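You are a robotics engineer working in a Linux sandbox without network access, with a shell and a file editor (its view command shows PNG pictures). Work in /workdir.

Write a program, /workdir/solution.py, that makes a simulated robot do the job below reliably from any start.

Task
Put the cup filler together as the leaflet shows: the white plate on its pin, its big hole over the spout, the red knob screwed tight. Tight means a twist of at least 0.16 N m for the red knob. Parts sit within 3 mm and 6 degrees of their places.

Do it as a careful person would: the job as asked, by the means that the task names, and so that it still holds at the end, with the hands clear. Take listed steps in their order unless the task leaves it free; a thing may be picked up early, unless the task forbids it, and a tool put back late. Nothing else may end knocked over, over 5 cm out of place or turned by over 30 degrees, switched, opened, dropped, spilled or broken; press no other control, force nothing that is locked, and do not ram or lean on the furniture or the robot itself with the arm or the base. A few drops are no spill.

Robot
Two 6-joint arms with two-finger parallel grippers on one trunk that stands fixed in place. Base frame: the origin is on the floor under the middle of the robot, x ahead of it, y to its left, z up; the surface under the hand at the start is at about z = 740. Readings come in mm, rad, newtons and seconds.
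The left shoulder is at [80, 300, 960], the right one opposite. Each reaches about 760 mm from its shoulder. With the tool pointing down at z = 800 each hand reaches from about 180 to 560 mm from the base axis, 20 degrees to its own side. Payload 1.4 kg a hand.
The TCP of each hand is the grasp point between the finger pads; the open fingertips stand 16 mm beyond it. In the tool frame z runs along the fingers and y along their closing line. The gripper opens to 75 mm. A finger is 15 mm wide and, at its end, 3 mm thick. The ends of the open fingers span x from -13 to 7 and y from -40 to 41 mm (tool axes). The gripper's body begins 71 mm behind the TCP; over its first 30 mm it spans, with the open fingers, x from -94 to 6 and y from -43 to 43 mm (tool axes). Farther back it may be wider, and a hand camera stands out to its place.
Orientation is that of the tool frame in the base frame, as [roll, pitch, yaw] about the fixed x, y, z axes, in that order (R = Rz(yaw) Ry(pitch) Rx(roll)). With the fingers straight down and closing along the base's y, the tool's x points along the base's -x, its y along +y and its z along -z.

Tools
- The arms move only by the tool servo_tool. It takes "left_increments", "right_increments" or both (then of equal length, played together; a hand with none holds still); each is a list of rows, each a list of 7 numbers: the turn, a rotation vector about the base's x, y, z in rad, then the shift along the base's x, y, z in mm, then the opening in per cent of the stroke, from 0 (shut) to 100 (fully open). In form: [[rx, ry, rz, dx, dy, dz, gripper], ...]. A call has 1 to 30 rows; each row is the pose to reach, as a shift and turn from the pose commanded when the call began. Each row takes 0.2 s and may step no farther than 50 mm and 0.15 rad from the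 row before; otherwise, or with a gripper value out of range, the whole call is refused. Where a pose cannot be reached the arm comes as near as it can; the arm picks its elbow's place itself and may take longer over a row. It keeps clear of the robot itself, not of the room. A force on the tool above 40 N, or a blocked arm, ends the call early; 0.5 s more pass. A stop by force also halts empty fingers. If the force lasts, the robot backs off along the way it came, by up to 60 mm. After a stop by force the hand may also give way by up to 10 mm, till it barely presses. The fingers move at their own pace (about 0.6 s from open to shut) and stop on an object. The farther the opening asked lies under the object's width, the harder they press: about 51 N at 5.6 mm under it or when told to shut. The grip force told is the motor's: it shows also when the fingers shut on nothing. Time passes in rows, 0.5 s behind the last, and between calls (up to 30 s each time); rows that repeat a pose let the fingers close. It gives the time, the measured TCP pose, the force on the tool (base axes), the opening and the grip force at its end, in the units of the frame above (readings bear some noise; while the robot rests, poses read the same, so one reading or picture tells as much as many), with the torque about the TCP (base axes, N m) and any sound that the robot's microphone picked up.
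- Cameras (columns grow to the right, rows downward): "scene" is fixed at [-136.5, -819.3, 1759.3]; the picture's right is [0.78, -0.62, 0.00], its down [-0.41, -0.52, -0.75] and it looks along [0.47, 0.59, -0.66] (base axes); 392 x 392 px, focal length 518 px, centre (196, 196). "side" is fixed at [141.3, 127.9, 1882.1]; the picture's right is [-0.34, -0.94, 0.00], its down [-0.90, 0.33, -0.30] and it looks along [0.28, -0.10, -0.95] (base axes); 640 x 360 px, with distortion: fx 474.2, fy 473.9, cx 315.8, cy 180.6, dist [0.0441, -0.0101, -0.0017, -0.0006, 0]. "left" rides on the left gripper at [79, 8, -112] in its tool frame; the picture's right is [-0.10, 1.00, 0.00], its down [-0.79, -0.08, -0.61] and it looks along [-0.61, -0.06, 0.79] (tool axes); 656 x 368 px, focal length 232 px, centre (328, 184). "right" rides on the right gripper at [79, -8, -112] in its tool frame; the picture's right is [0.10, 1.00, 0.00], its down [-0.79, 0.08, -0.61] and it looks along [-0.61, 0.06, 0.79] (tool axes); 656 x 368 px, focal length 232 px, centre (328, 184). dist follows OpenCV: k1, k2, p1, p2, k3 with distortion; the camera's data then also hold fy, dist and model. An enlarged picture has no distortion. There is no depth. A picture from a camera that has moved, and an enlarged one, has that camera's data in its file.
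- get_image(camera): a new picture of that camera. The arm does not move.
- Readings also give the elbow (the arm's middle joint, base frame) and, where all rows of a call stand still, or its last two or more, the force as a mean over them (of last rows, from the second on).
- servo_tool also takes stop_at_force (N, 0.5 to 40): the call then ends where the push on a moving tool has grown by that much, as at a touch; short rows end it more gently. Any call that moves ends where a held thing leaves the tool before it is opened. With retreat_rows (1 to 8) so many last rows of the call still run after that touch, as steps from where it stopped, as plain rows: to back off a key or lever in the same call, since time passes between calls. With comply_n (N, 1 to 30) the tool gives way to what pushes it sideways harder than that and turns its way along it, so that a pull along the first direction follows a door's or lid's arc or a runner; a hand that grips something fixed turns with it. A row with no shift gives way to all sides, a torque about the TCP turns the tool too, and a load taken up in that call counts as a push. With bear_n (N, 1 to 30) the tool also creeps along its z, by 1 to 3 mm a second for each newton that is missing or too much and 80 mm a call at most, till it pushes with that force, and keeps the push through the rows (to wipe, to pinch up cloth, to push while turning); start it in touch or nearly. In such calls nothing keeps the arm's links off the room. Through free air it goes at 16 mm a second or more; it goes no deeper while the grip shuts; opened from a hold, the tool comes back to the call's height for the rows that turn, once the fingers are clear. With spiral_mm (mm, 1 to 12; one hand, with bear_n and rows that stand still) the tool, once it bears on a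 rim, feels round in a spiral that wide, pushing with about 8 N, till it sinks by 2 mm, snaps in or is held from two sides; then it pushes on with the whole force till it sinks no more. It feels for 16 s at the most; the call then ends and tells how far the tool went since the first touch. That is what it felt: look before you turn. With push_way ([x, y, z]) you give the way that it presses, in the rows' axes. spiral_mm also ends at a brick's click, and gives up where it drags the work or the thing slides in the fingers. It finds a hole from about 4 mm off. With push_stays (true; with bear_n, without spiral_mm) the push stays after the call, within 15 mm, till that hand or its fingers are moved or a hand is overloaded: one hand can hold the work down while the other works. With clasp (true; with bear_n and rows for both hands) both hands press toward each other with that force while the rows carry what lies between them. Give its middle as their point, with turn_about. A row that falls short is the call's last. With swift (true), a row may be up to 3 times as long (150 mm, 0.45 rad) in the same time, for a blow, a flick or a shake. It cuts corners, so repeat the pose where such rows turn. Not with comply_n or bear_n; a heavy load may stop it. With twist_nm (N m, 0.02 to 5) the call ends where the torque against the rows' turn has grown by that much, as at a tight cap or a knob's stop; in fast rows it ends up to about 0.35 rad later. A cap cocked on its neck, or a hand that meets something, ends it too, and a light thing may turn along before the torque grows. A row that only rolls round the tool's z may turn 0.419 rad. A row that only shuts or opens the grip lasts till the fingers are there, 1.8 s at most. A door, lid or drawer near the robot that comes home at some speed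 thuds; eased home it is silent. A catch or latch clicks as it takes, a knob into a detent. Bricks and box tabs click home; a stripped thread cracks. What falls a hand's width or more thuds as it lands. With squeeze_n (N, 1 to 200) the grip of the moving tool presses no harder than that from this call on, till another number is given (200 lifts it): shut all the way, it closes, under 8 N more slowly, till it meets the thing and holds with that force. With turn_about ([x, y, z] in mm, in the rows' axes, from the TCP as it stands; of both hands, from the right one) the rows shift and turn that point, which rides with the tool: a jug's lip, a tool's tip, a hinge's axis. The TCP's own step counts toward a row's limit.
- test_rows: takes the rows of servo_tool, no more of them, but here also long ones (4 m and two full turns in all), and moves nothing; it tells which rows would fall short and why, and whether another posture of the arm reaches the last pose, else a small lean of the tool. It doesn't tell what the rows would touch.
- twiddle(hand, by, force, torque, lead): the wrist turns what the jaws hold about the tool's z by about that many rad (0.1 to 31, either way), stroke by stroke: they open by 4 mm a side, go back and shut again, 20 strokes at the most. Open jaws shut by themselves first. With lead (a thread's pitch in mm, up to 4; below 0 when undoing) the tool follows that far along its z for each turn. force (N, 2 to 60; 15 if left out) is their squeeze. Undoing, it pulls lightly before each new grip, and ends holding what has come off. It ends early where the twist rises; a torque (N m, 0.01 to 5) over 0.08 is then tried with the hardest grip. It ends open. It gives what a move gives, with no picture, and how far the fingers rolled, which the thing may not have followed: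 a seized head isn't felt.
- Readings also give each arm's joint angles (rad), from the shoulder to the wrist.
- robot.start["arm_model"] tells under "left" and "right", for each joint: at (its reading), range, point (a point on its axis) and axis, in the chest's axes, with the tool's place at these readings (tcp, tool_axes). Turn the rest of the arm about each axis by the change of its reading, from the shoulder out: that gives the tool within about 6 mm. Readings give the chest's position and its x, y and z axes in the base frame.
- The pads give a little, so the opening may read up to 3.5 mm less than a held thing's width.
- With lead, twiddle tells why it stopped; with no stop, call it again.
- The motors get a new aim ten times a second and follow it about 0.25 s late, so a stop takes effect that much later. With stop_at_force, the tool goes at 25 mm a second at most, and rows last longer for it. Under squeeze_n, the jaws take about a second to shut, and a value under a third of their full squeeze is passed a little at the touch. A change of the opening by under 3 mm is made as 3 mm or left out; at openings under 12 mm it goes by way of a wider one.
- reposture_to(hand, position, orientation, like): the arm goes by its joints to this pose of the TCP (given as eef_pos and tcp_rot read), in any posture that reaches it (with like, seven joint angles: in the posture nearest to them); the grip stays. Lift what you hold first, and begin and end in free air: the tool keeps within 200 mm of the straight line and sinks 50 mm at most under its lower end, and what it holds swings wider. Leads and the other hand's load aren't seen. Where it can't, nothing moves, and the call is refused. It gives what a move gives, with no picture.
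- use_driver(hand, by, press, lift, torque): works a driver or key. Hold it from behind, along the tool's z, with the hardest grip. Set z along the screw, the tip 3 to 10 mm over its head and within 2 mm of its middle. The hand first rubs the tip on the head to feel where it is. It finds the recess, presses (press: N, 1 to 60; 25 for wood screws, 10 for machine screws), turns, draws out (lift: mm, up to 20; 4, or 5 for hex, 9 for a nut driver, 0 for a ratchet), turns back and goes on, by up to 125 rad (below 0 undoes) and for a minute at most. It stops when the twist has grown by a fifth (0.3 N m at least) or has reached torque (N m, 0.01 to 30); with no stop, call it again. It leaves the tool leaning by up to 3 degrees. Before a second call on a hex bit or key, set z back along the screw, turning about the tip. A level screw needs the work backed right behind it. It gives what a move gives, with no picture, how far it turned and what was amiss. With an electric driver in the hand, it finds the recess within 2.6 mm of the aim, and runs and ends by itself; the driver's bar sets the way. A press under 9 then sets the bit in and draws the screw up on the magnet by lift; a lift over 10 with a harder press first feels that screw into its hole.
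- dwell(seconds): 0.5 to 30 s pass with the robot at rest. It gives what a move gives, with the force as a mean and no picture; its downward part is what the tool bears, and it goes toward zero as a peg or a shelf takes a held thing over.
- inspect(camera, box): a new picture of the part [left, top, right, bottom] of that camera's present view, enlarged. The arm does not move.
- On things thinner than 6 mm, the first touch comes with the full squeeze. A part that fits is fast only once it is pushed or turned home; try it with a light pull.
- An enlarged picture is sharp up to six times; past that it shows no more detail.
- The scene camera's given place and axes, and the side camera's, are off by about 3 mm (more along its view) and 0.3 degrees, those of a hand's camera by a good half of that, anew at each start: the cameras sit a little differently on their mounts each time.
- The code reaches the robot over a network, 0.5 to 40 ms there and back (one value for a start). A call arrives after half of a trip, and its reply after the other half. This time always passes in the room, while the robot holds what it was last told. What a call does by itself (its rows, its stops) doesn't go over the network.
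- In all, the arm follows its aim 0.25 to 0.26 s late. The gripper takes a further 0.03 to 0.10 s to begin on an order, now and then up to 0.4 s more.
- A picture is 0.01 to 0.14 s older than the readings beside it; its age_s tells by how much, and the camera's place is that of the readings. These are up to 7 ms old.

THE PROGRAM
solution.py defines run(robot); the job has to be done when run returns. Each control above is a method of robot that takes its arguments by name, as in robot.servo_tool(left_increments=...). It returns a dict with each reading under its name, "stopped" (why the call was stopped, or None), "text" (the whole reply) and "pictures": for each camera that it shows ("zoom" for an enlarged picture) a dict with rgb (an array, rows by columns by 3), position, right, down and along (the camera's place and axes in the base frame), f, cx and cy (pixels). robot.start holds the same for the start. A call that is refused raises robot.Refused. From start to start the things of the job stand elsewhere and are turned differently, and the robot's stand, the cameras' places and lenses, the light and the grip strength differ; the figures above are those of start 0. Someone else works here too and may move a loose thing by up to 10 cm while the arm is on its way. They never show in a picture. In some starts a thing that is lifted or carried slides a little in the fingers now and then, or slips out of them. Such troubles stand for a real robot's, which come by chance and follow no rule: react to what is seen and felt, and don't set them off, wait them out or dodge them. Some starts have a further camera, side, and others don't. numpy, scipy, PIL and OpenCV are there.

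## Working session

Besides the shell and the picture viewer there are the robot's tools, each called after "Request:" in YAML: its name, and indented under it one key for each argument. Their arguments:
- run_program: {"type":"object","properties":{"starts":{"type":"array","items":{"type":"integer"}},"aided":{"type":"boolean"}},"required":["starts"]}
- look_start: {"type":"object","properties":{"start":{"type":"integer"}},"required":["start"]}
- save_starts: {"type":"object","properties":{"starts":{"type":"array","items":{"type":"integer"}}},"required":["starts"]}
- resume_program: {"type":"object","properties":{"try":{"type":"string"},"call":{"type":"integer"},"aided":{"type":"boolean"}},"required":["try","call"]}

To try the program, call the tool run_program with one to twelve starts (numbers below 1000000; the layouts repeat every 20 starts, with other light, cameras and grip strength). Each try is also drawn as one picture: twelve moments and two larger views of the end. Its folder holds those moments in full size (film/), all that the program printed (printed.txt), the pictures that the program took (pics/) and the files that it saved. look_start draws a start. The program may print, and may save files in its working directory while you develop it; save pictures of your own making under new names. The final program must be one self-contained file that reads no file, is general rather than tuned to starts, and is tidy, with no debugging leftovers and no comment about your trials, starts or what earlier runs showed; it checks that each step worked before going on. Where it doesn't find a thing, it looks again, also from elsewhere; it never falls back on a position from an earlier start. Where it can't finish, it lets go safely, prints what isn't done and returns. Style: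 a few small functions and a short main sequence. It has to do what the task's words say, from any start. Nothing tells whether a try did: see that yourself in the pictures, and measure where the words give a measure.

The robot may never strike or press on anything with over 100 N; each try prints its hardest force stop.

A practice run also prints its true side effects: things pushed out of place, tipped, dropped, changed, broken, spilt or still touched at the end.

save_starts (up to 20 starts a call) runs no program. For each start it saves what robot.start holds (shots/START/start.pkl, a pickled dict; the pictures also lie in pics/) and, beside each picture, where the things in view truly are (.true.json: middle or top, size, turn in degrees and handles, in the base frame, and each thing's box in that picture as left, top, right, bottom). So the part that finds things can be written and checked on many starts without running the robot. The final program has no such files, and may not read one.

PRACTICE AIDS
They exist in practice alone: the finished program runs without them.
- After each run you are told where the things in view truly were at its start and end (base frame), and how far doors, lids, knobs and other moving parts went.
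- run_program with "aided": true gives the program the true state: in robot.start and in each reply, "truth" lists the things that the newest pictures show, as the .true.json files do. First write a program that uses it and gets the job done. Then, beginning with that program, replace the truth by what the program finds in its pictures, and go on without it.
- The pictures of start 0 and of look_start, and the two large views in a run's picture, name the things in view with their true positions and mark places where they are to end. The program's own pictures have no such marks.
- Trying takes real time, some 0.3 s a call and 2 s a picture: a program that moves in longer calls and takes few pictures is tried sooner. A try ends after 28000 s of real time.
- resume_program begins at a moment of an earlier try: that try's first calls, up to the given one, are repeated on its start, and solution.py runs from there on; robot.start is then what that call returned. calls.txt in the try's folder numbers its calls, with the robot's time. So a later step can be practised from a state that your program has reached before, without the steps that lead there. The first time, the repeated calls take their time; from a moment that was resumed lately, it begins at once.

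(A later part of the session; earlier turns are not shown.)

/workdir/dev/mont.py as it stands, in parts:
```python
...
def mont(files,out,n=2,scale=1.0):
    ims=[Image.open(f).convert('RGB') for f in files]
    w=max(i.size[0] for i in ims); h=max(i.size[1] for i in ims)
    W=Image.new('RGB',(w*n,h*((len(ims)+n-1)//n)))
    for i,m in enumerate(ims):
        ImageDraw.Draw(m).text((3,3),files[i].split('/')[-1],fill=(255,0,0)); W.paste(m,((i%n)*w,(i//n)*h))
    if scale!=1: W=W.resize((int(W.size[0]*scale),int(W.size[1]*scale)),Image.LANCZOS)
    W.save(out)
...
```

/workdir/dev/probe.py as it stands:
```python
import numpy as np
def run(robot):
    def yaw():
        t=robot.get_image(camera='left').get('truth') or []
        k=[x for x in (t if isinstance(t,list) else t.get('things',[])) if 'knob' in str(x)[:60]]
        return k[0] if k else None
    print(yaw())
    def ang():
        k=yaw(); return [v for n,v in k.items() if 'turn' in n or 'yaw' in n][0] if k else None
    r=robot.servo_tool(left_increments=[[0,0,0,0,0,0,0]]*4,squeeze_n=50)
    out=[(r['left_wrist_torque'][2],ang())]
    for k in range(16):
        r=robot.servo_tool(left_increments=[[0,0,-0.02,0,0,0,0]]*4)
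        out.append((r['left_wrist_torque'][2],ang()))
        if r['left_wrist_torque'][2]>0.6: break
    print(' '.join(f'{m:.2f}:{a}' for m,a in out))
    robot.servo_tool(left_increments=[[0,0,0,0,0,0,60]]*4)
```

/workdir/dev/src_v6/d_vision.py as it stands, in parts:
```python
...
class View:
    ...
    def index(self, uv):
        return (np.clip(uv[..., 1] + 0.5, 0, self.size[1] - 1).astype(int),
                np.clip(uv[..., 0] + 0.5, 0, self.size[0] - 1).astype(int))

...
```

Request:
run_program:
  starts: [154,155,156,157,158,159,160,161,162,163,164,165]

```text
start 154: the program ran to its end; ended at 1041 s after 762 calls; force stops 0; side effects: none; picture: runs/036_start154/film.png
truly, at the start (base frame, mm): orange spout middle [407.0, 228.0, 768.0], turned -97.0 degrees; white slide plate middle [583.0, 280.0, 751.0], turned -89.0 degrees; cup wheel middle [571.0, -177.0, 751.0], turned -77.0 degrees; blue dosing cup middle [416.0, -73.0, 758.0], turned -62.0 degrees; blue dosing cup middle [361.0, -198.0, 758.0], turned -122.0 degrees; blue dosing cup middle [429.0, -301.0, 758.0], turned -97.0 degrees; blue dosing cup middle [520.0, -323.0, 758.0], turned -75.0 degrees; black bridge middle [479.0, 449.0, 752.0], turned 7.0 degrees; steel hopper middle [642.0, -345.0, 786.0], turned -100.0 degrees; red knob middle [394.0, 314.0, 750.0], turned -89.0 degrees; blue clamp frame middle [555.0, -540.0, 758.0], turned -90.0 degrees; thumb nut middle [455.0, -580.0, 746.0], turned -90.0 degrees; frame rest middle [555.0, -540.0, 748.0], turned -90.0 degrees
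truly, at the end (base frame, mm): orange spout middle [482.0, 40.0, 814.0], turned -108.0 degrees; white slide plate middle [530.0, 40.0, 856.0], turned -90.0 degrees; cup wheel middle [530.0, 40.0, 878.0], turned -89.0 degrees; blue dosing cup middle [530.0, 88.0, 870.0], turned -60.0 degrees; blue dosing cup middle [531.0, -8.0, 870.0], turned -125.0 degrees; blue dosing cup middle [579.0, 41.0, 870.0], turned -97.0 degrees; blue dosing cup middle [483.0, 40.0, 870.0], turned -79.0 degrees; black bridge middle [579.0, 40.0, 891.0], turned -90.0 degrees; steel hopper middle [578.0, 41.0, 936.0], turned -90.0 degrees; red knob middle [530.0, 40.0, 899.0], turned -82.0 degrees; thumb nut middle [455.0, -580.0, 746.0], turned -90.0 degrees; blue clamp frame middle [555.0, -540.0, 758.0], turned -90.0 degrees; frame rest middle [555.0, -540.0, 748.0], turned -90.0 degrees

start 155: the program ran to its end; ended at 957 s after 712 calls; force stops 0; side effects: none; picture: runs/036_start155/film.png
truly, at the start (base frame, mm): orange spout middle [339.0, 157.0, 768.0], turned -88.0 degrees; white slide plate middle [587.0, 235.0, 751.0], turned -66.0 degrees; cup wheel middle [607.0, -173.0, 751.0], turned -79.0 degrees; blue dosing cup middle [432.0, -140.0, 758.0], turned -61.0 degrees; blue dosing cup middle [324.0, -109.0, 758.0], turned -118.0 degrees; blue dosing cup middle [385.0, -235.0, 758.0], turned -69.0 degrees; blue dosing cup middle [469.0, -228.0, 758.0], turned -106.0 degrees; black bridge middle [513.0, 440.0, 752.0], turned -2.0 degrees; steel hopper middle [649.0, -332.0, 786.0], turned -92.0 degrees; red knob middle [377.0, 241.0, 750.0], turned -103.0 degrees; blue clamp frame middle [555.0, -540.0, 758.0], turned -90.0 degrees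; thumb nut middle [455.0, -580.0, 746.0], turned -90.0 degrees; frame rest middle [555.0, -540.0, 748.0], turned -90.0 degrees
truly, at the end (base frame, mm): orange spout middle [482.0, 39.0, 814.0], turned -90.0 degrees; white slide plate middle [530.0, 40.0, 856.0], turned -90.0 degrees; cup wheel middle [530.0, 40.0, 878.0], turned -90.0 degrees; blue dosing cup middle [483.0, 40.0, 870.0], turned -64.0 degrees; blue dosing cup middle [531.0, 87.0, 870.0], turned -118.0 degrees; blue dosing cup middle [531.0, -8.0, 870.0], turned -69.0 degrees; blue dosing cup middle [578.0, 40.0, 870.0], turned -107.0 degrees; black bridge middle [578.0, 40.0, 891.0], turned -90.0 degrees; steel hopper middle [578.0, 41.0, 936.0], turned -88.0 degrees; red knob middle [530.0, 40.0, 899.0], turned -113.0 degrees; thumb nut middle [455.0, -580.0, 746.0], turned -90.0 degrees; blue clamp frame middle [555.0, -540.0, 758.0], turned -90.0 degrees; frame rest middle [555.0, -540.0, 748.0], turned -90.0 degrees

start 156: the program ran to its end; ended at 1056 s after 780 calls; force stops 0; side effects: none; picture: runs/036_start156/film.png
truly, at the start (base frame, mm): orange spout middle [404.0, 130.0, 768.0], turned -97.0 degrees; white slide plate middle [578.0, 246.0, 751.0], turned -92.0 degrees; cup wheel middle [653.0, -203.0, 751.0], turned -93.0 degrees; blue dosing cup middle [387.0, -28.0, 758.0], turned -56.0 degrees; blue dosing cup middle [307.0, -124.0, 758.0], turned -60.0 degrees; blue dosing cup middle [451.0, -152.0, 758.0], turned -90.0 degrees; blue dosing cup middle [520.0, -376.0, 758.0], turned -94.0 degrees; black bridge middle [478.0, 433.0, 752.0], turned 8.0 degrees; steel hopper middle [654.0, -358.0, 786.0], turned -77.0 degrees; red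 knob middle [418.0, 316.0, 750.0], turned -51.0 degrees; blue clamp frame middle [555.0, -540.0, 758.0], turned -90.0 degrees; thumb nut middle [455.0, -580.0, 746.0], turned -90.0 degrees; frame rest middle [555.0, -540.0, 748.0], turned -90.0 degrees; cup filler leaflet middle [804.0, 140.0, 873.0], turned -85.0 degrees
truly, at the end (base frame, mm): orange spout middle [482.0, 39.0, 814.0], turned -99.0 degrees; white slide plate middle [530.0, 41.0, 856.0], turned -90.0 degrees; cup wheel middle [530.0, 40.0, 878.0], turned -89.0 degrees; blue dosing cup middle [578.0, 41.0, 870.0], turned -58.0 degrees; blue dosing cup middle [531.0, -8.0, 870.0], turned -58.0 degrees; blue dosing cup middle [529.0, 89.0, 870.0], turned -90.0 degrees; blue dosing cup middle [483.0, 39.0, 870.0], turned -91.0 degrees; black bridge middle [579.0, 40.0, 891.0], turned -90.0 degrees; steel hopper middle [579.0, 41.0, 936.0], turned -65.0 degrees; red knob middle [530.0, 40.0, 899.0], turned -67.0 degrees; thumb nut middle [455.0, -580.0, 746.0], turned -90.0 degrees; blue clamp frame middle [555.0, -540.0, 758.0], turned -90.0 degrees

start 157: the program ran to its end; ended at 958 s after 706 calls; force stops 0; side effects: none; picture: runs/036_start157/film.png
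truly, at the start (base frame, mm): orange spout middle [350.0, 130.0, 768.0], turned -82.0 degrees; white slide plate middle [576.0, 242.0, 751.0], turned -94.0 degrees; cup wheel middle [626.0, -174.0, 751.0], turned -95.0 degrees; blue dosing cup middle [348.0, -83.0, 758.0], turned -115.0 degrees; blue dosing cup middle [358.0, -202.0, 758.0], turned -82.0 degrees; blue dosing cup middle [431.0, -268.0, 758.0], turned -96.0 degrees; blue dosing cup middle [562.0, -333.0, 758.0], turned -84.0 degrees; black bridge middle [425.0, 427.0, 752.0], turned -7.0 degrees; steel hopper middle [693.0, -354.0, 786.0], turned -65.0 degrees; red knob middle [399.0, 225.0, 750.0], turned -62.0 degrees; blue clamp frame middle [555.0, -540.0, 758.0], turned -90.0 degrees; thumb nut middle [455.0, -580.0, 746.0], turned -90.0 degrees; frame rest middle [555.0, -540.0, 748.0], turned -90.0 degrees
truly, at the end (base frame, mm): orange spout middle [482.0, 40.0, 814.0], turned -82.0 degrees; white slide plate middle [530.0, 40.0, 856.0], turned -90.0 degrees; cup wheel middle [530.0, 40.0, 878.0], turned -90.0 degrees; blue dosing cup middle [530.0, 89.0, 870.0], turned -114.0 degrees; blue dosing cup middle [482.0, 41.0, 870.0], turned -86.0 degrees; blue dosing cup middle [530.0, -8.0, 870.0], turned -100.0 degrees; blue dosing cup middle [579.0, 40.0, 870.0], turned -85.0 degrees; black bridge middle [578.0, 41.0, 891.0], turned -90.0 degrees; steel hopper middle [578.0, 41.0, 936.0], turned -61.0 degrees; red knob middle [530.0, 40.0, 899.0], turned -68.0 degrees; thumb nut middle [455.0, -580.0, 746.0], turned -90.0 degrees; blue clamp frame middle [555.0, -540.0, 758.0], turned -90.0 degrees; frame rest middle [555.0, -540.0, 748.0], turned -90.0 degrees

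start 158: the program ran to its end; ended at 970 s after 754 calls; force stops 0; side effects: none; picture: runs/036_start158/film.png
truly, at the start (base frame, mm): orange spout middle [407.0, 214.0, 768.0], turned -66.0 degrees; white slide plate middle [563.0, 289.0, 751.0], turned -91.0 degrees; cup wheel middle [569.0, -178.0, 751.0], turned -100.0 degrees; blue dosing cup middle [382.0, -72.0, 758.0], turned -116.0 degrees; blue dosing cup middle [406.0, -181.0, 758.0], turned -103.0 degrees; blue dosing cup middle [418.0, -281.0, 758.0], turned -64.0 degrees; blue dosing cup middle [523.0, -315.0, 758.0], turned -118.0 degrees; black bridge middle [434.0, 424.0, 752.0], turned -4.0 degrees; steel hopper middle [703.0, -370.0, 786.0], turned -86.0 degrees; red knob middle [438.0, 300.0, 750.0], turned -112.0 degrees; blue clamp frame middle [555.0, -540.0, 758.0], turned -90.0 degrees; thumb nut middle [455.0, -580.0, 746.0], turned -90.0 degrees; frame rest middle [555.0, -540.0, 748.0], turned -90.0 degrees
truly, at the end (base frame, mm): orange spout middle [482.0, 40.0, 814.0], turned -69.0 degrees; white slide plate middle [531.0, 40.0, 856.0], turned -90.0 degrees; cup wheel middle [530.0, 40.0, 878.0], turned -90.0 degrees; blue dosing cup middle [579.0, 40.0, 870.0], turned -115.0 degrees; blue dosing cup middle [483.0, 40.0, 870.0], turned -106.0 degrees; blue dosing cup middle [531.0, -8.0, 870.0], turned -67.0 degrees; blue dosing cup middle [530.0, 88.0, 870.0], turned -115.0 degrees; black bridge middle [578.0, 41.0, 891.0], turned -90.0 degrees; steel hopper middle [577.0, 41.0, 936.0], turned -79.0 degrees; red knob middle [530.0, 40.0, 899.0], turned -112.0 degrees; thumb nut middle [455.0, -580.0, 746.0], turned -90.0 degrees; blue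 clamp frame middle [555.0, -540.0, 758.0], turned -90.0 degrees; frame rest middle [555.0, -540.0, 748.0], turned -90.0 degrees

start 159: the program ran to its end; ended at 1013 s after 812 calls; force stops 0; side effects: none; picture: runs/036_start159/film.png
truly, at the start (base frame, mm): orange spout middle [355.0, 108.0, 768.0], turned -80.0 degrees; white slide plate middle [582.0, 286.0, 751.0], turned -97.0 degrees; cup wheel middle [668.0, -191.0, 751.0], turned -81.0 degrees; blue dosing cup middle [515.0, -128.0, 758.0], turned -84.0 degrees; blue dosing cup middle [393.0, -170.0, 758.0], turned -79.0 degrees; blue dosing cup middle [418.0, -304.0, 758.0], turned -124.0 degrees; blue dosing cup middle [518.0, -278.0, 758.0], turned -121.0 degrees; black bridge middle [502.0, 434.0, 752.0], turned -8.0 degrees; steel hopper middle [673.0, -355.0, 786.0], turned -68.0 degrees; red knob middle [383.0, 286.0, 750.0], turned -117.0 degrees; blue clamp frame middle [555.0, -540.0, 758.0], turned -90.0 degrees; thumb nut middle [455.0, -580.0, 746.0], turned -90.0 degrees; frame rest middle [555.0, -540.0, 748.0], turned -90.0 degrees; cup filler leaflet middle [803.0, 126.0, 873.0], turned -93.0 degrees
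truly, at the end (base frame, mm): orange spout middle [482.0, 40.0, 814.0], turned -77.0 degrees; white slide plate middle [529.0, 40.0, 856.0], turned -90.0 degrees; cup wheel middle [530.0, 40.0, 878.0], turned -90.0 degrees; blue dosing cup middle [530.0, -8.0, 870.0], turned -86.0 degrees; blue dosing cup middle [578.0, 39.0, 870.0], turned -77.0 degrees; blue dosing cup middle [482.0, 40.0, 870.0], turned -127.0 degrees; blue dosing cup middle [529.0, 88.0, 870.0], turned -122.0 degrees; black bridge middle [578.0, 41.0, 891.0], turned -90.0 degrees; steel hopper middle [579.0, 41.0, 936.0], turned -66.0 degrees; red knob middle [530.0, 40.0, 899.0], turned -120.0 degrees; thumb nut middle [455.0, -580.0, 746.0], turned -90.0 degrees; blue clamp frame middle [555.0, -540.0, 758.0], turned -90.0 degrees; frame rest middle [555.0, -540.0, 748.0], turned -90.0 degrees

start 160: the program ran to its end; ended at 983 s after 731 calls; force stops 0; side effects: none; picture: runs/036_start160/film.png
truly, at the start (base frame, mm): orange spout middle [453.0, 249.0, 768.0], turned -100.0 degrees; white slide plate middle [600.0, 279.0, 751.0], turned -81.0 degrees; cup wheel middle [559.0, -193.0, 751.0], turned -91.0 degrees; blue dosing cup middle [426.0, -93.0, 758.0], turned -121.0 degrees; blue dosing cup middle [433.0, -192.0, 758.0], turned -78.0 degrees; blue dosing cup middle [413.0, -316.0, 758.0], turned -74.0 degrees; blue dosing cup middle [503.0, -333.0, 758.0], turned -113.0 degrees; black bridge middle [549.0, 451.0, 752.0], turned 18.0 degrees; steel hopper middle [614.0, -349.0, 786.0], turned -81.0 degrees; red knob middle [353.0, 178.0, 750.0], turned -96.0 degrees; blue clamp frame middle [555.0, -540.0, 758.0], turned -90.0 degrees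; thumb nut middle [455.0, -580.0, 746.0], turned -90.0 degrees; frame rest middle [555.0, -540.0, 748.0], turned -90.0 degrees
truly, at the end (base frame, mm): orange spout middle [482.0, 40.0, 814.0], turned -103.0 degrees; white slide plate middle [530.0, 41.0, 856.0], turned -90.0 degrees; cup wheel middle [530.0, 40.0, 878.0], turned -90.0 degrees; blue dosing cup middle [530.0, 89.0, 870.0], turned -120.0 degrees; blue dosing cup middle [579.0, 40.0, 870.0], turned -78.0 degrees; blue dosing cup middle [530.0, -8.0, 870.0], turned -72.0 degrees; blue dosing cup middle [483.0, 41.0, 870.0], turned -116.0 degrees; black bridge middle [579.0, 40.0, 891.0], turned -90.0 degrees; steel hopper middle [578.0, 41.0, 936.0], turned -74.0 degrees; red knob middle [530.0, 40.0, 899.0], turned -82.0 degrees; thumb nut middle [455.0, -580.0, 746.0], turned -90.0 degrees; blue clamp frame middle [555.0, -540.0, 758.0], turned -90.0 degrees

start 161: the program ran to its end; ended at 924 s after 678 calls; force stops 0; side effects: none; picture: runs/036_start161/film.png
truly, at the start (base frame, mm): orange spout middle [415.0, 204.0, 768.0], turned -60.0 degrees; white slide plate middle [592.0, 246.0, 751.0], turned -102.0 degrees; cup wheel middle [611.0, -173.0, 751.0], turned -79.0 degrees; blue dosing cup middle [397.0, -33.0, 758.0], turned -79.0 degrees; blue dosing cup middle [370.0, -204.0, 758.0], turned -110.0 degrees; blue dosing cup middle [477.0, -214.0, 758.0], turned -80.0 degrees; blue dosing cup middle [552.0, -330.0, 758.0], turned -75.0 degrees; black bridge middle [459.0, 454.0, 752.0], turned 24.0 degrees; steel hopper middle [702.0, -365.0, 786.0], turned -88.0 degrees; red knob middle [326.0, 279.0, 750.0], turned -107.0 degrees; blue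 clamp frame middle [555.0, -540.0, 758.0], turned -90.0 degrees; thumb nut middle [455.0, -580.0, 746.0], turned -90.0 degrees; frame rest middle [555.0, -540.0, 748.0], turned -90.0 degrees
truly, at the end (base frame, mm): orange spout middle [482.0, 40.0, 814.0], turned -60.0 degrees; white slide plate middle [530.0, 40.0, 856.0], turned -90.0 degrees; cup wheel middle [530.0, 40.0, 878.0], turned -90.0 degrees; blue dosing cup middle [578.0, 40.0, 870.0], turned -80.0 degrees; blue dosing cup middle [530.0, 88.0, 870.0], turned -111.0 degrees; blue dosing cup middle [531.0, -8.0, 870.0], turned -77.0 degrees; blue dosing cup middle [483.0, 39.0, 870.0], turned -79.0 degrees; black bridge middle [578.0, 40.0, 891.0], turned -90.0 degrees; steel hopper middle [578.0, 41.0, 936.0], turned -77.0 degrees; red knob middle [530.0, 40.0, 899.0], turned -154.0 degrees; thumb nut middle [455.0, -580.0, 746.0], turned -90.0 degrees; blue clamp frame middle [555.0, -540.0, 758.0], turned -90.0 degrees; frame rest middle [555.0, -540.0, 748.0], turned -90.0 degrees

start 162: the program ran to its end; ended at 964 s after 719 calls; force stops 0; side effects: none; picture: runs/036_start162/film.png
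truly, at the start (base frame, mm): orange spout middle [396.0, 156.0, 768.0], turned -57.0 degrees; white slide plate middle [589.0, 257.0, 751.0], turned -95.0 degrees; cup wheel middle [589.0, -157.0, 751.0], turned -103.0 degrees; blue dosing cup middle [330.0, -86.0, 758.0], turned -109.0 degrees; blue dosing cup middle [411.0, -220.0, 758.0], turned -99.0 degrees; blue dosing cup middle [330.0, -289.0, 758.0], turned -91.0 degrees; blue dosing cup middle [422.0, -309.0, 758.0], turned -113.0 degrees; black bridge middle [525.0, 465.0, 752.0], turned -14.0 degrees; steel hopper middle [635.0, -348.0, 786.0], turned -58.0 degrees; red knob middle [408.0, 246.0, 750.0], turned -59.0 degrees; blue clamp frame middle [555.0, -540.0, 758.0], turned -90.0 degrees; thumb nut middle [455.0, -580.0, 746.0], turned -90.0 degrees; frame rest middle [555.0, -540.0, 748.0], turned -90.0 degrees; cup filler leaflet middle [806.0, 101.0, 873.0], turned -90.0 degrees
truly, at the end (base frame, mm): orange spout middle [481.0, 40.0, 814.0], turned -57.0 degrees; white slide plate middle [530.0, 40.0, 856.0], turned -90.0 degrees; cup wheel middle [530.0, 40.0, 878.0], turned -90.0 degrees; blue dosing cup middle [531.0, 88.0, 870.0], turned -107.0 degrees; blue dosing cup middle [578.0, 40.0, 870.0], turned -101.0 degrees; blue dosing cup middle [482.0, 39.0, 870.0], turned -94.0 degrees; blue dosing cup middle [530.0, -8.0, 870.0], turned -116.0 degrees; black bridge middle [579.0, 40.0, 891.0], turned -90.0 degrees; steel hopper middle [578.0, 39.0, 936.0], turned -57.0 degrees; red knob middle [530.0, 40.0, 899.0], turned -68.0 degrees; thumb nut middle [455.0, -580.0, 746.0], turned -90.0 degrees; blue clamp frame middle [555.0, -540.0, 758.0], turned -90.0 degrees; frame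 rest middle [555.0, -540.0, 748.0], turned -90.0 degrees

start 163: the program ran to its end; ended at 972 s after 743 calls; force stops 0; side effects: none; picture: runs/036_start163/film.png
truly, at the start (base frame, mm): orange spout middle [366.0, 201.0, 768.0], turned -75.0 degrees; white slide plate middle [573.0, 275.0, 751.0], turned -85.0 degrees; cup wheel middle [600.0, -207.0, 751.0], turned -91.0 degrees; blue dosing cup middle [381.0, -107.0, 758.0], turned -88.0 degrees; blue dosing cup middle [459.0, -109.0, 758.0], turned -79.0 degrees; blue dosing cup middle [477.0, -219.0, 758.0], turned -78.0 degrees; blue dosing cup middle [467.0, -300.0, 758.0], turned -120.0 degrees; black bridge middle [538.0, 427.0, 752.0], turned 3.0 degrees; steel hopper middle [656.0, -370.0, 786.0], turned -92.0 degrees; red knob middle [415.0, 327.0, 750.0], turned -84.0 degrees; blue clamp frame middle [555.0, -540.0, 758.0], turned -90.0 degrees; thumb nut middle [455.0, -580.0, 746.0], turned -90.0 degrees; frame rest middle [555.0, -540.0, 748.0], turned -90.0 degrees
truly, at the end (base frame, mm): orange spout middle [482.0, 40.0, 814.0], turned -74.0 degrees; white slide plate middle [530.0, 40.0, 856.0], turned -90.0 degrees; cup wheel middle [530.0, 40.0, 878.0], turned -89.0 degrees; blue dosing cup middle [531.0, -8.0, 870.0], turned -86.0 degrees; blue dosing cup middle [483.0, 40.0, 870.0], turned -77.0 degrees; blue dosing cup middle [531.0, 87.0, 870.0], turned -76.0 degrees; blue dosing cup middle [579.0, 40.0, 870.0], turned -117.0 degrees; black bridge middle [578.0, 40.0, 891.0], turned -90.0 degrees; steel hopper middle [578.0, 41.0, 936.0], turned -82.0 degrees; red knob middle [530.0, 40.0, 899.0], turned -83.0 degrees; thumb nut middle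 [455.0, -580.0, 746.0], turned -90.0 degrees; blue clamp frame middle [555.0, -540.0, 758.0], turned -90.0 degrees; frame rest middle [555.0, -540.0, 748.0], turned -90.0 degrees

start 164: the program ran to its end; ended at 1188 s after 874 calls; force stops 0; side effects: none; picture: runs/036_start164/film.png
truly, at the start (base frame, mm): orange spout middle [383.0, 107.0, 768.0], turned -84.0 degrees; white slide plate middle [571.0, 284.0, 751.0], turned -86.0 degrees; cup wheel middle [603.0, -168.0, 751.0], turned -99.0 degrees; blue dosing cup middle [441.0, -105.0, 758.0], turned -80.0 degrees; blue dosing cup middle [339.0, -134.0, 758.0], turned -80.0 degrees; blue dosing cup middle [347.0, -212.0, 758.0], turned -75.0 degrees; blue dosing cup middle [500.0, -372.0, 758.0], turned -63.0 degrees; black bridge middle [511.0, 462.0, 752.0], turned 3.0 degrees; steel hopper middle [674.0, -350.0, 786.0], turned -53.0 degrees; red knob middle [367.0, 267.0, 750.0], turned -104.0 degrees; blue clamp frame middle [555.0, -540.0, 758.0], turned -90.0 degrees; thumb nut middle [455.0, -580.0, 746.0], turned -90.0 degrees; frame rest middle [555.0, -540.0, 748.0], turned -90.0 degrees; cup filler leaflet middle [790.0, 154.0, 873.0], turned -95.0 degrees
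truly, at the end (base frame, mm): orange spout middle [481.0, 40.0, 814.0], turned -81.0 degrees; white slide plate middle [530.0, 40.0, 856.0], turned -90.0 degrees; cup wheel middle [530.0, 40.0, 878.0], turned -89.0 degrees; blue dosing cup middle [531.0, -7.0, 870.0], turned -80.0 degrees; blue dosing cup middle [482.0, 39.0, 870.0], turned -83.0 degrees; blue dosing cup middle [529.0, 88.0, 870.0], turned -77.0 degrees; blue dosing cup middle [578.0, 40.0, 870.0], turned -61.0 degrees; black bridge middle [578.0, 40.0, 891.0], turned -90.0 degrees; steel hopper middle [578.0, 40.0, 936.0], turned -44.0 degrees; red knob middle [530.0, 40.0, 899.0], turned -112.0 degrees; thumb nut middle [455.0, -580.0, 746.0], turned -90.0 degrees; blue clamp frame middle [555.0, -540.0, 758.0], turned -90.0 degrees; frame rest middle [555.0, -540.0, 748.0], turned -90.0 degrees

start 165: the program ran to its end; ended at 1045 s after 730 calls; force stops 0; side effects: none; picture: runs/036_start165/film.png
truly, at the start (base frame, mm): orange spout middle [363.0, 127.0, 768.0], turned -66.0 degrees; white slide plate middle [586.0, 264.0, 751.0], turned -92.0 degrees; cup wheel middle [584.0, -185.0, 751.0], turned -85.0 degrees; blue dosing cup middle [457.0, -140.0, 758.0], turned -75.0 degrees; blue dosing cup middle [317.0, -140.0, 758.0], turned -99.0 degrees; blue dosing cup middle [379.0, -267.0, 758.0], turned -105.0 degrees; blue dosing cup middle [489.0, -348.0, 758.0], turned -74.0 degrees; black bridge middle [480.0, 433.0, 752.0], turned 15.0 degrees; steel hopper middle [650.0, -364.0, 786.0], turned -74.0 degrees; red knob middle [467.0, 221.0, 750.0], turned -127.0 degrees; blue clamp frame middle [555.0, -540.0, 758.0], turned -90.0 degrees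; thumb nut middle [455.0, -580.0, 746.0], turned -90.0 degrees; frame rest middle [555.0, -540.0, 748.0], turned -90.0 degrees; cup filler leaflet middle [814.0, 141.0, 873.0], turned -100.0 degrees
truly, at the end (base frame, mm): orange spout middle [482.0, 40.0, 814.0], turned -67.0 degrees; white slide plate middle [530.0, 40.0, 856.0], turned -90.0 degrees; cup wheel middle [530.0, 40.0, 878.0], turned -90.0 degrees; blue dosing cup middle [482.0, 40.0, 870.0], turned -76.0 degrees; blue dosing cup middle [531.0, -7.0, 870.0], turned -98.0 degrees; blue dosing cup middle [529.0, 89.0, 870.0], turned -106.0 degrees; blue dosing cup middle [579.0, 40.0, 870.0], turned -79.0 degrees; black bridge middle [578.0, 40.0, 891.0], turned -90.0 degrees; steel hopper middle [578.0, 41.0, 936.0], turned -83.0 degrees; red knob middle [530.0, 40.0, 899.0], turned -128.0 degrees; thumb nut middle [455.0, -580.0, 746.0], turned -90.0 degrees; blue clamp frame middle [555.0, -540.0, 758.0], turned -90.0 degrees; frame rest middle [555.0, -540.0, 748.0], turned -90.0 degrees
```

```bash
cd /workdir && cp solution.py dev/final.py && wc -c runs/036_*/printed.txt | tail -13; cat > dev/t35.py <<'E'
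import glob,re,sys
for d in sorted(glob.glob(f'/workdir/runs/{sys.argv[1]}*')):
    C=[l.split() for l in open(d+'/calls.txt') if l[0].isdigit()]
    s=''.join({'servo_tool':'s','get_image':'g','inspect':'i','test_rows':'t'}[c[3]] for c in C)
    # surveys: lone wide shots ; plans: runs of test_rows
    lone=[m.start()+2 for m in re.finditer(r'(?=sgs)',s)]
    plans=[m.start()+1 for m in re.finditer(r't+',s)]
    k=[m for m in re.finditer(r'ggiissssggii',s)]
    print(d[-3:],len(s),'survey shots',len(lone),'after call 40:',[x for x in lone if x>40][::8],'plans',len(plans),plans,'knob end',[m.start()+6 for m in k])
E
python3 dev/t35.py 036
```

```text
0 runs/036_start154/printed.txt
0 runs/036_start155/printed.txt
0 runs/036_start156/printed.txt
0 runs/036_start157/printed.txt
0 runs/036_start158/printed.txt
0 runs/036_start159/printed.txt
0 runs/036_start160/printed.txt
0 runs/036_start161/printed.txt
0 runs/036_start162/printed.txt
0 runs/036_start163/printed.txt
0 runs/036_start164/printed.txt
0 runs/036_start165/printed.txt
0 total
154 762 survey shots 16 after call 40: [41] plans 11 [27, 63, 127, 203, 264, 315, 356, 427, 476, 645, 707] knob end [628]
155 712 survey shots 8 after call 40: [] plans 10 [27, 78, 184, 235, 291, 350, 391, 442, 605, 652] knob end [588]
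156 780 survey shots 16 after call 40: [86] plans 11 [27, 78, 117, 202, 288, 349, 410, 461, 510, 673, 725] knob end [656]
157 706 survey shots 8 after call 40: [] plans 10 [27, 71, 137, 212, 253, 314, 365, 411, 594, 651] knob end [577]
158 754 survey shots 8 after call 40: [] plans 10 [27, 91, 152, 238, 283, 344, 408, 454, 622, 679] knob end [605]
159 812 survey shots 8 after call 40: [] plans 10 [27, 73, 169, 263, 332, 393, 459, 505, 673, 743] knob end [656]
160 731 survey shots 8 after call 40: [] plans 10 [27, 68, 168, 254, 313, 354, 410, 461, 629, 681] knob end [612]
161 678 survey shots 8 after call 40: [] plans 10 [27, 73, 153, 219, 260, 301, 367, 408, 586, 628] knob end [569]
162 719 survey shots 8 after call 40: [] plans 10 [27, 73, 129, 210, 271, 332, 393, 439, 607, 659] knob end [590]
163 743 survey shots 8 after call 40: [] plans 10 [27, 78, 164, 240, 289, 350, 401, 447, 611, 673] knob end [594]
164 874 survey shots 24 after call 40: [136, 742] plans 12 [27, 121, 167, 228, 307, 372, 423, 484, 548, 726, 773, 829] knob end [709]
165 730 survey shots 16 after call 40: [138] plans 11 [27, 68, 122, 169, 250, 291, 345, 386, 437, 618, 670] knob end [601]
```

View /workdir/runs/036_start164/film.png

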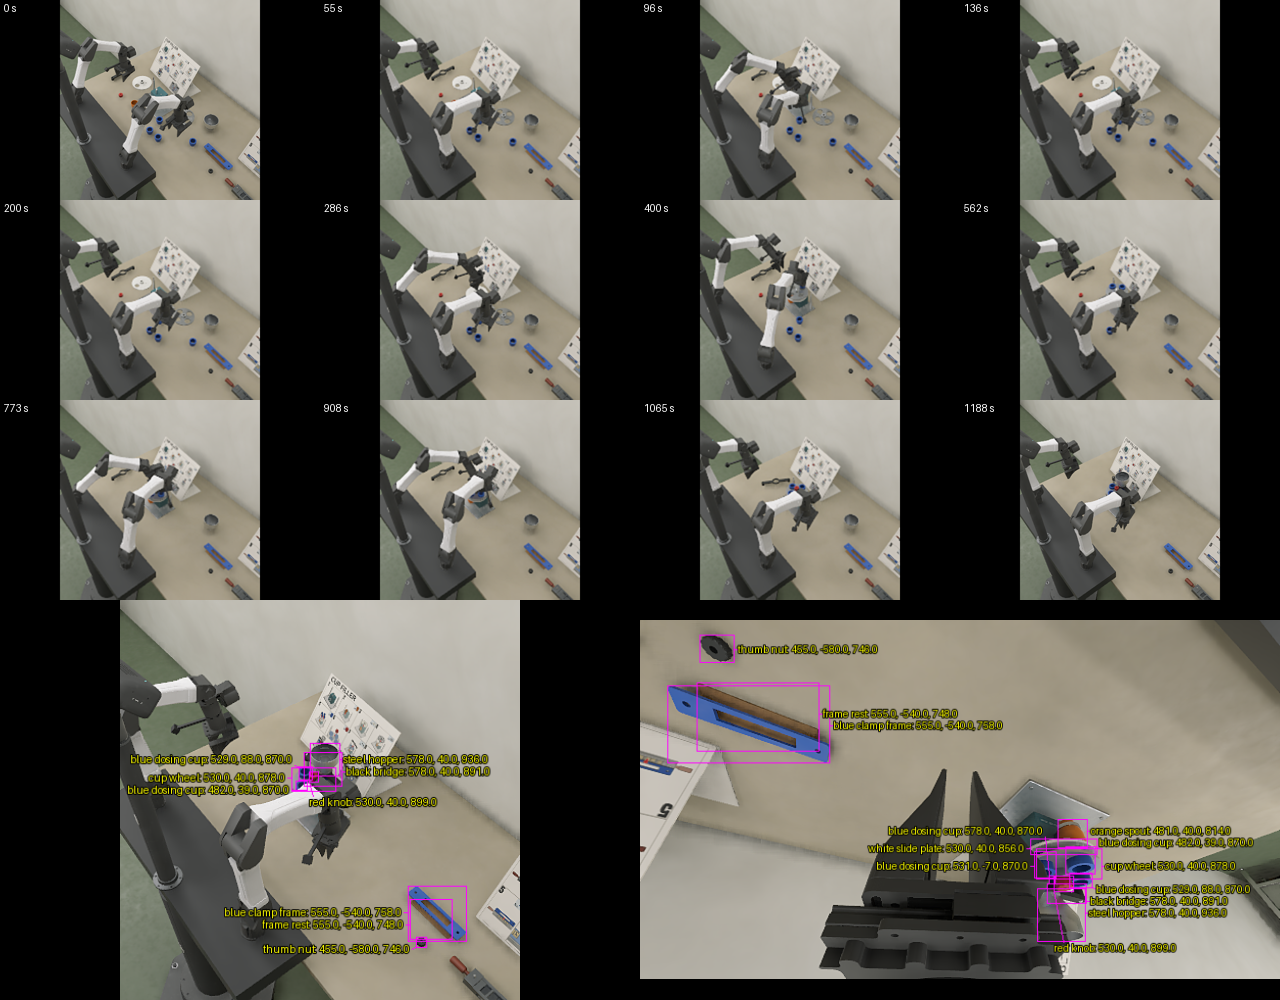

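```bash
cd /workdir && python3 - <<'E'
for n,a,b in((154,24,44),(156,75,90),(164,118,140),(164,723,746),(165,119,142)):
    C=[l.split() for l in open(f'runs/036_start{n}/calls.txt') if l[0].isdigit()]
    print(n,' '.join(f"{c[0]}{c[3][0]}@{float(c[1]):.0f}" for c in C[a:b]))
E
ls runs/036_start164/pics | head -30; ls runs/036_start164/pics | wc -l; ls runs/036_start164/film; cat dev/mont.py
```

```text
154 25s@65 26s@66 27t@71 28s@74 29g@74 30i@74 31s@77 32g@77 33s@82 34s@85 35g@85 36s@90 37s@93 38g@93 39s@100 40s@103 41g@103 42s@110 43s@112 44g@112
156 76s@114 77s@118 78t@122 79s@127 80g@127 81i@127 82s@128 83g@128 84i@129 85s@133 86g@133 87s@138 88s@141 89g@141 90s@145
164 119s@132 120s@136 121t@141 122s@145 123g@145 124i@145 125s@147 126g@147 127i@147 128s@149 129g@149 130i@149 131s@150 132s@152 133s@153 134s@156 135s@160 136g@160 137s@165 138s@167 139g@168 140s@172
164 724s@966 725s@971 726t@975 727s@980 728g@980 729i@980 730s@982 731g@982 732i@982 733s@984 734g@984 735i@984 736s@986 737s@987 738s@991 739s@992 740s@995 741s@999 742g@999 743s@1002 744s@1005 745g@1005 746s@1009
165 120s@162 121s@167 122t@171 123s@176 124g@176 125i@176 126s@178 127g@178 128i@178 129s@179 130g@179 131i@180 132s@181 133s@183 134s@184 135s@186 136s@188 137s@191 138g@191 139s@195 140s@199 141g@199 142s@203
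000_left.json
000_left.png
000_right.json
000_right.png
000_scene.json
000_scene.png
000_side.json
000_side.png
002_left.json
002_left.png
006_right.json
006_right.png
010_left.json
010_left.png
014_right.json
014_right.png
018_left.json
018_left.png
022_right.json
022_right.png
026_left.json
026_left.png
030_right.json
030_right.png
038_left.json
038_left.png
039_zoom.json
039_zoom.png
042_left.json
042_left.png
1008
00_0s.png
01_55s.png
02_96s.png
03_136s.png
04_200s.png
05_286s.png
06_400s.png
07_562s.png
08_773s.png
09_908s.png
10_1065s.png
11_1188s.png
import sys
from PIL import Image, ImageDraw
def mont(files,out,n=2,scale=1.0):
    ims=[Image.open(f).convert('RGB') for f in files]
    w=max(i.size[0] for i in ims); h=max(i.size[1] for i in ims)
    W=Image.new('RGB',(w*n,h*((len(ims)+n-1)//n)))
    for i,m in enumerate(ims):
        ImageDraw.Draw(m).text((3,3),files[i].split('/')[-1],fill=(255,0,0)); W.paste(m,((i%n)*w,(i//n)*h))
    if scale!=1: W=W.resize((int(W.size[0]*scale),int(W.size[1]*scale)),Image.LANCZOS)
    W.save(out)
if __name__=='__main__':
    mont(sys.argv[3:],'/workdir/pics/m.png',int(sys.argv[1]),float(sys.argv[2]))
```

```bash
cd /workdir && f(){ ls runs/036_start$1/pics/$2_{left,right}.png 2>/dev/null; }; python3 dev/mont.py 4 0.62 $(f 154 014; f 154 029; f 154 032; f 154 047; f 156 080; f 156 083; f 156 086; f 156 119; f 164 129; f 164 136; f 164 734; f 164 742; f 165 130; f 165 141; f 165 171; f 164 775); ls runs/036_start165/pics | sed -n 150,200p | grep png | tr '\n' ' '
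```

```text
145_right.png 146_zoom.png 149_right.png 150_zoom.png 152_right.png 153_zoom.png 161_left.png 165_right.png 168_left.png 172_right.png 176_left.png 179_right.png 183_left.png 186_right.png 191_left.png 192_right.png 193_zoom.png 194_zoom.png 200_right.png 201_zoom.png 203_right.png 204_zoom.png 206_right.png 207_zoom.png 213_right.png 214_left.png 
```

```bash
cd /workdir && python3 - <<'E'
import glob,sys; sys.path.insert(0,'dev')
from mont import mont
def pic(n,call):
    d=f'runs/036_start{n}'; C=[int(l.split()[0]) for l in open(d+'/calls.txt') if l[0].isdigit() and l.split()[3] in('get_image','inspect')]
    F=sorted((f for f in glob.glob(d+'/pics/*.png') if '/000_' not in f),key=lambda f:int(f.split('/')[-1].split('_')[0]))
    assert len(F)==len(C); return F[C.index(call)]
mont([pic(154,29),pic(154,32),pic(156,80),pic(156,83),pic(164,129),pic(164,136),pic(164,734),pic(164,742),pic(165,130),pic(165,141)],'pics/m.png',2,0.7)
E
```

```text
(no output)
```

View /workdir/pics/m.png

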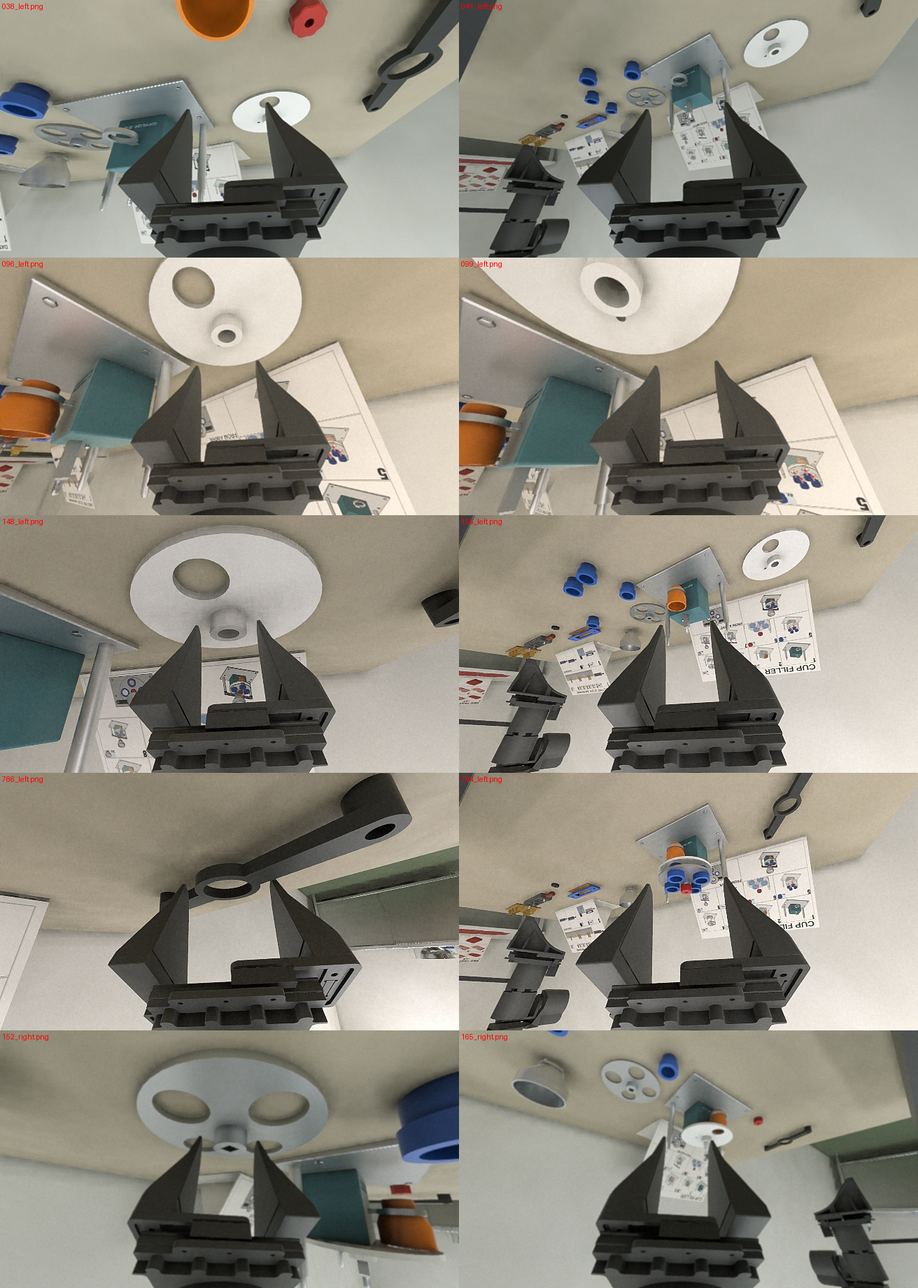

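```bash
cd /workdir && cmp solution.py dev/final.py && grep -v "^    print(yaw())" dev/probe.py > solution.py
```

```text
(no output)
```

Request:
resume_program:
  try: "036_start161"
  call: 569
  aided: true

```text
start 161: the program ran to its end; ended at 802 s after 29 calls; force stops 0; side effects: none; picture: runs/037_start161/film.png
truly, at the start (base frame, mm): orange spout middle [415.0, 204.0, 768.0], turned -60.0 degrees; white slide plate middle [592.0, 246.0, 751.0], turned -102.0 degrees; cup wheel middle [611.0, -173.0, 751.0], turned -79.0 degrees; blue dosing cup middle [397.0, -33.0, 758.0], turned -79.0 degrees; blue dosing cup middle [370.0, -204.0, 758.0], turned -110.0 degrees; blue dosing cup middle [477.0, -214.0, 758.0], turned -80.0 degrees; blue dosing cup middle [552.0, -330.0, 758.0], turned -75.0 degrees; black bridge middle [459.0, 454.0, 752.0], turned 24.0 degrees; steel hopper middle [702.0, -365.0, 786.0], turned -88.0 degrees; red knob middle [326.0, 279.0, 750.0], turned -107.0 degrees; blue clamp frame middle [555.0, -540.0, 758.0], turned -90.0 degrees; thumb nut middle [455.0, -580.0, 746.0], turned -90.0 degrees; frame rest middle [555.0, -540.0, 748.0], turned -90.0 degrees
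truly, at the end (base frame, mm): orange spout middle [482.0, 40.0, 814.0], turned -60.0 degrees; white slide plate middle [530.0, 40.0, 856.0], turned -90.0 degrees; cup wheel middle [530.0, 40.0, 878.0], turned -90.0 degrees; blue dosing cup middle [578.0, 40.0, 870.0], turned -80.0 degrees; blue dosing cup middle [530.0, 88.0, 870.0], turned -111.0 degrees; blue dosing cup middle [531.0, -8.0, 870.0], turned -77.0 degrees; blue dosing cup middle [483.0, 39.0, 870.0], turned -79.0 degrees; black bridge middle [459.0, 454.0, 752.0], turned 24.0 degrees; steel hopper middle [702.0, -365.0, 786.0], turned -88.0 degrees; red knob middle [530.0, 40.0, 899.0], turned -154.0 degrees; cup filler leaflet middle [853.0, -16.0, 873.0], turned -83.0 degrees
0.03:-154.0 0.06:-154.0 0.10:-154.0 0.09:-154.0 0.12:-154.0 0.09:-154.0 -0.15:-154.0 -0.12:-154.0 0.00:-154.0 0.21:-154.0 0.31:-154.0 0.48:-154.0 0.56:-154.0 0.67:-154.0
```

Request:
resume_program:
  try: "036_start157"
  call: 577
  aided: true

```text
start 157: the program ran to its end; ended at 826 s after 35 calls; force stops 0; side effects: none; picture: runs/038_start157/film.png
truly, at the start (base frame, mm): orange spout middle [350.0, 130.0, 768.0], turned -82.0 degrees; white slide plate middle [576.0, 242.0, 751.0], turned -94.0 degrees; cup wheel middle [626.0, -174.0, 751.0], turned -95.0 degrees; blue dosing cup middle [348.0, -83.0, 758.0], turned -115.0 degrees; blue dosing cup middle [358.0, -202.0, 758.0], turned -82.0 degrees; blue dosing cup middle [431.0, -268.0, 758.0], turned -96.0 degrees; blue dosing cup middle [562.0, -333.0, 758.0], turned -84.0 degrees; black bridge middle [425.0, 427.0, 752.0], turned -7.0 degrees; steel hopper middle [693.0, -354.0, 786.0], turned -65.0 degrees; red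 knob middle [399.0, 225.0, 750.0], turned -62.0 degrees; blue clamp frame middle [555.0, -540.0, 758.0], turned -90.0 degrees; thumb nut middle [455.0, -580.0, 746.0], turned -90.0 degrees; frame rest middle [555.0, -540.0, 748.0], turned -90.0 degrees
truly, at the end (base frame, mm): orange spout middle [482.0, 40.0, 814.0], turned -82.0 degrees; white slide plate middle [530.0, 40.0, 856.0], turned -90.0 degrees; cup wheel middle [530.0, 40.0, 878.0], turned -90.0 degrees; blue dosing cup middle [530.0, 89.0, 870.0], turned -114.0 degrees; blue dosing cup middle [482.0, 41.0, 870.0], turned -86.0 degrees; blue dosing cup middle [530.0, -8.0, 870.0], turned -100.0 degrees; blue dosing cup middle [579.0, 40.0, 870.0], turned -85.0 degrees; black bridge middle [425.0, 427.0, 752.0], turned -7.0 degrees; steel hopper middle [693.0, -354.0, 786.0], turned -65.0 degrees; red knob middle [530.0, 40.0, 899.0], turned -68.0 degrees; cup filler leaflet middle [853.0, 127.0, 873.0], turned -89.0 degrees
0.01:-68.0 0.17:-69.0 -0.03:-68.0 0.20:-69.0 0.23:-69.0 0.26:-69.0 0.22:-69.0 0.21:-69.0 0.23:-69.0 -0.13:-68.0 0.02:-68.0 -0.04:-68.0 0.00:-68.0 0.19:-69.0 0.22:-69.0 0.44:-69.0 0.50:-69.0
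```

Request:
resume_program:
  try: "036_start165"
  call: 601
  aided: true

```text
start 165: the program ran to its end; ended at 888 s after 17 calls; force stops 0; side effects: none; picture: runs/039_start165/film.png
truly, at the start (base frame, mm): orange spout middle [363.0, 127.0, 768.0], turned -66.0 degrees; white slide plate middle [586.0, 264.0, 751.0], turned -92.0 degrees; cup wheel middle [584.0, -185.0, 751.0], turned -85.0 degrees; blue dosing cup middle [457.0, -140.0, 758.0], turned -75.0 degrees; blue dosing cup middle [317.0, -140.0, 758.0], turned -99.0 degrees; blue dosing cup middle [379.0, -267.0, 758.0], turned -105.0 degrees; blue dosing cup middle [489.0, -348.0, 758.0], turned -74.0 degrees; black bridge middle [480.0, 433.0, 752.0], turned 15.0 degrees; steel hopper middle [650.0, -364.0, 786.0], turned -74.0 degrees; red knob middle [467.0, 221.0, 750.0], turned -127.0 degrees; blue clamp frame middle [555.0, -540.0, 758.0], turned -90.0 degrees; thumb nut middle [455.0, -580.0, 746.0], turned -90.0 degrees; frame rest middle [555.0, -540.0, 748.0], turned -90.0 degrees; cup filler leaflet middle [814.0, 141.0, 873.0], turned -100.0 degrees
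truly, at the end (base frame, mm): orange spout middle [482.0, 40.0, 814.0], turned -67.0 degrees; white slide plate middle [530.0, 40.0, 856.0], turned -90.0 degrees; cup wheel middle [530.0, 40.0, 878.0], turned -90.0 degrees; blue dosing cup middle [482.0, 40.0, 870.0], turned -76.0 degrees; blue dosing cup middle [531.0, -7.0, 870.0], turned -98.0 degrees; blue dosing cup middle [529.0, 89.0, 870.0], turned -106.0 degrees; blue dosing cup middle [579.0, 40.0, 870.0], turned -79.0 degrees; black bridge middle [480.0, 433.0, 752.0], turned 15.0 degrees; steel hopper middle [650.0, -364.0, 786.0], turned -74.0 degrees; red knob middle [530.0, 40.0, 899.0], turned -128.0 degrees; cup filler leaflet middle [814.0, 141.0, 873.0], turned -100.0 degrees
-0.03:-124.0 0.21:-124.0 0.21:-125.0 0.23:-126.0 0.25:-127.0 0.31:-128.0 0.42:-128.0 0.64:-128.0
```

```bash
cd /workdir && cp dev/final.py solution.py && cat runs/03[789]_*/printed.txt
```

```text
0.03:-154.0 0.06:-154.0 0.10:-154.0 0.09:-154.0 0.12:-154.0 0.09:-154.0 -0.15:-154.0 -0.12:-154.0 0.00:-154.0 0.21:-154.0 0.31:-154.0 0.48:-154.0 0.56:-154.0 0.67:-154.0
0.01:-68.0 0.17:-69.0 -0.03:-68.0 0.20:-69.0 0.23:-69.0 0.26:-69.0 0.22:-69.0 0.21:-69.0 0.23:-69.0 -0.13:-68.0 0.02:-68.0 -0.04:-68.0 0.00:-68.0 0.19:-69.0 0.22:-69.0 0.44:-69.0 0.50:-69.0
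-0.03:-124.0 0.21:-124.0 0.21:-125.0 0.23:-126.0 0.25:-127.0 0.31:-128.0 0.42:-128.0 0.64:-128.0
```

```bash
cd /workdir && cat > solution.py <<'E'
def run(robot):
    def ang():
        k=[x for x in robot.get_image(camera='left')['truth'] if 'knob' in str(x)[:60]][0]
        return [v for n,v in k.items() if 'turn' in n or 'yaw' in n][0]
    print('as left by the program',ang())
    robot.servo_tool(left_increments=[[0,0,0,0,0,0,0]]*4,squeeze_n=50)
    print('after the probe squeezes with 50 N',ang())
E
```

```text
(no output)
```

Request:
resume_program:
  try: "036_start165"
  call: 601
  aided: true

```text
start 165: the program ran to its end; ended at 877 s after 3 calls; force stops 0; side effects: filler knob is still touched; picture: runs/040_start165/film.png
truly, at the start (base frame, mm): orange spout middle [363.0, 127.0, 768.0], turned -66.0 degrees; white slide plate middle [586.0, 264.0, 751.0], turned -92.0 degrees; cup wheel middle [584.0, -185.0, 751.0], turned -85.0 degrees; blue dosing cup middle [457.0, -140.0, 758.0], turned -75.0 degrees; blue dosing cup middle [317.0, -140.0, 758.0], turned -99.0 degrees; blue dosing cup middle [379.0, -267.0, 758.0], turned -105.0 degrees; blue dosing cup middle [489.0, -348.0, 758.0], turned -74.0 degrees; black bridge middle [480.0, 433.0, 752.0], turned 15.0 degrees; steel hopper middle [650.0, -364.0, 786.0], turned -74.0 degrees; red knob middle [467.0, 221.0, 750.0], turned -127.0 degrees; blue clamp frame middle [555.0, -540.0, 758.0], turned -90.0 degrees; thumb nut middle [455.0, -580.0, 746.0], turned -90.0 degrees; frame rest middle [555.0, -540.0, 748.0], turned -90.0 degrees; cup filler leaflet middle [814.0, 141.0, 873.0], turned -100.0 degrees
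truly, at the end (base frame, mm): orange spout middle [482.0, 40.0, 814.0], turned -67.0 degrees; white slide plate middle [530.0, 40.0, 856.0], turned -90.0 degrees; cup wheel middle [530.0, 40.0, 878.0], turned -90.0 degrees; blue dosing cup middle [482.0, 40.0, 870.0], turned -76.0 degrees; blue dosing cup middle [531.0, -7.0, 870.0], turned -98.0 degrees; blue dosing cup middle [529.0, 89.0, 870.0], turned -106.0 degrees; blue dosing cup middle [579.0, 40.0, 870.0], turned -79.0 degrees; black bridge middle [480.0, 433.0, 752.0], turned 15.0 degrees; steel hopper middle [650.0, -364.0, 786.0], turned -74.0 degrees; red knob middle [530.0, 40.0, 899.0], turned -124.0 degrees; cup filler leaflet middle [814.0, 141.0, 873.0], turned -100.0 degrees
as left by the program -124.0
after the probe squeezes with 50 N -124.0
```

```bash
cd /workdir && cp dev/final.py solution.py && cmp solution.py runs/036_start165/solution.py && echo "solution.py = the file of the last 12 tries"
```

```text
solution.py = the file of the last 12 tries
```

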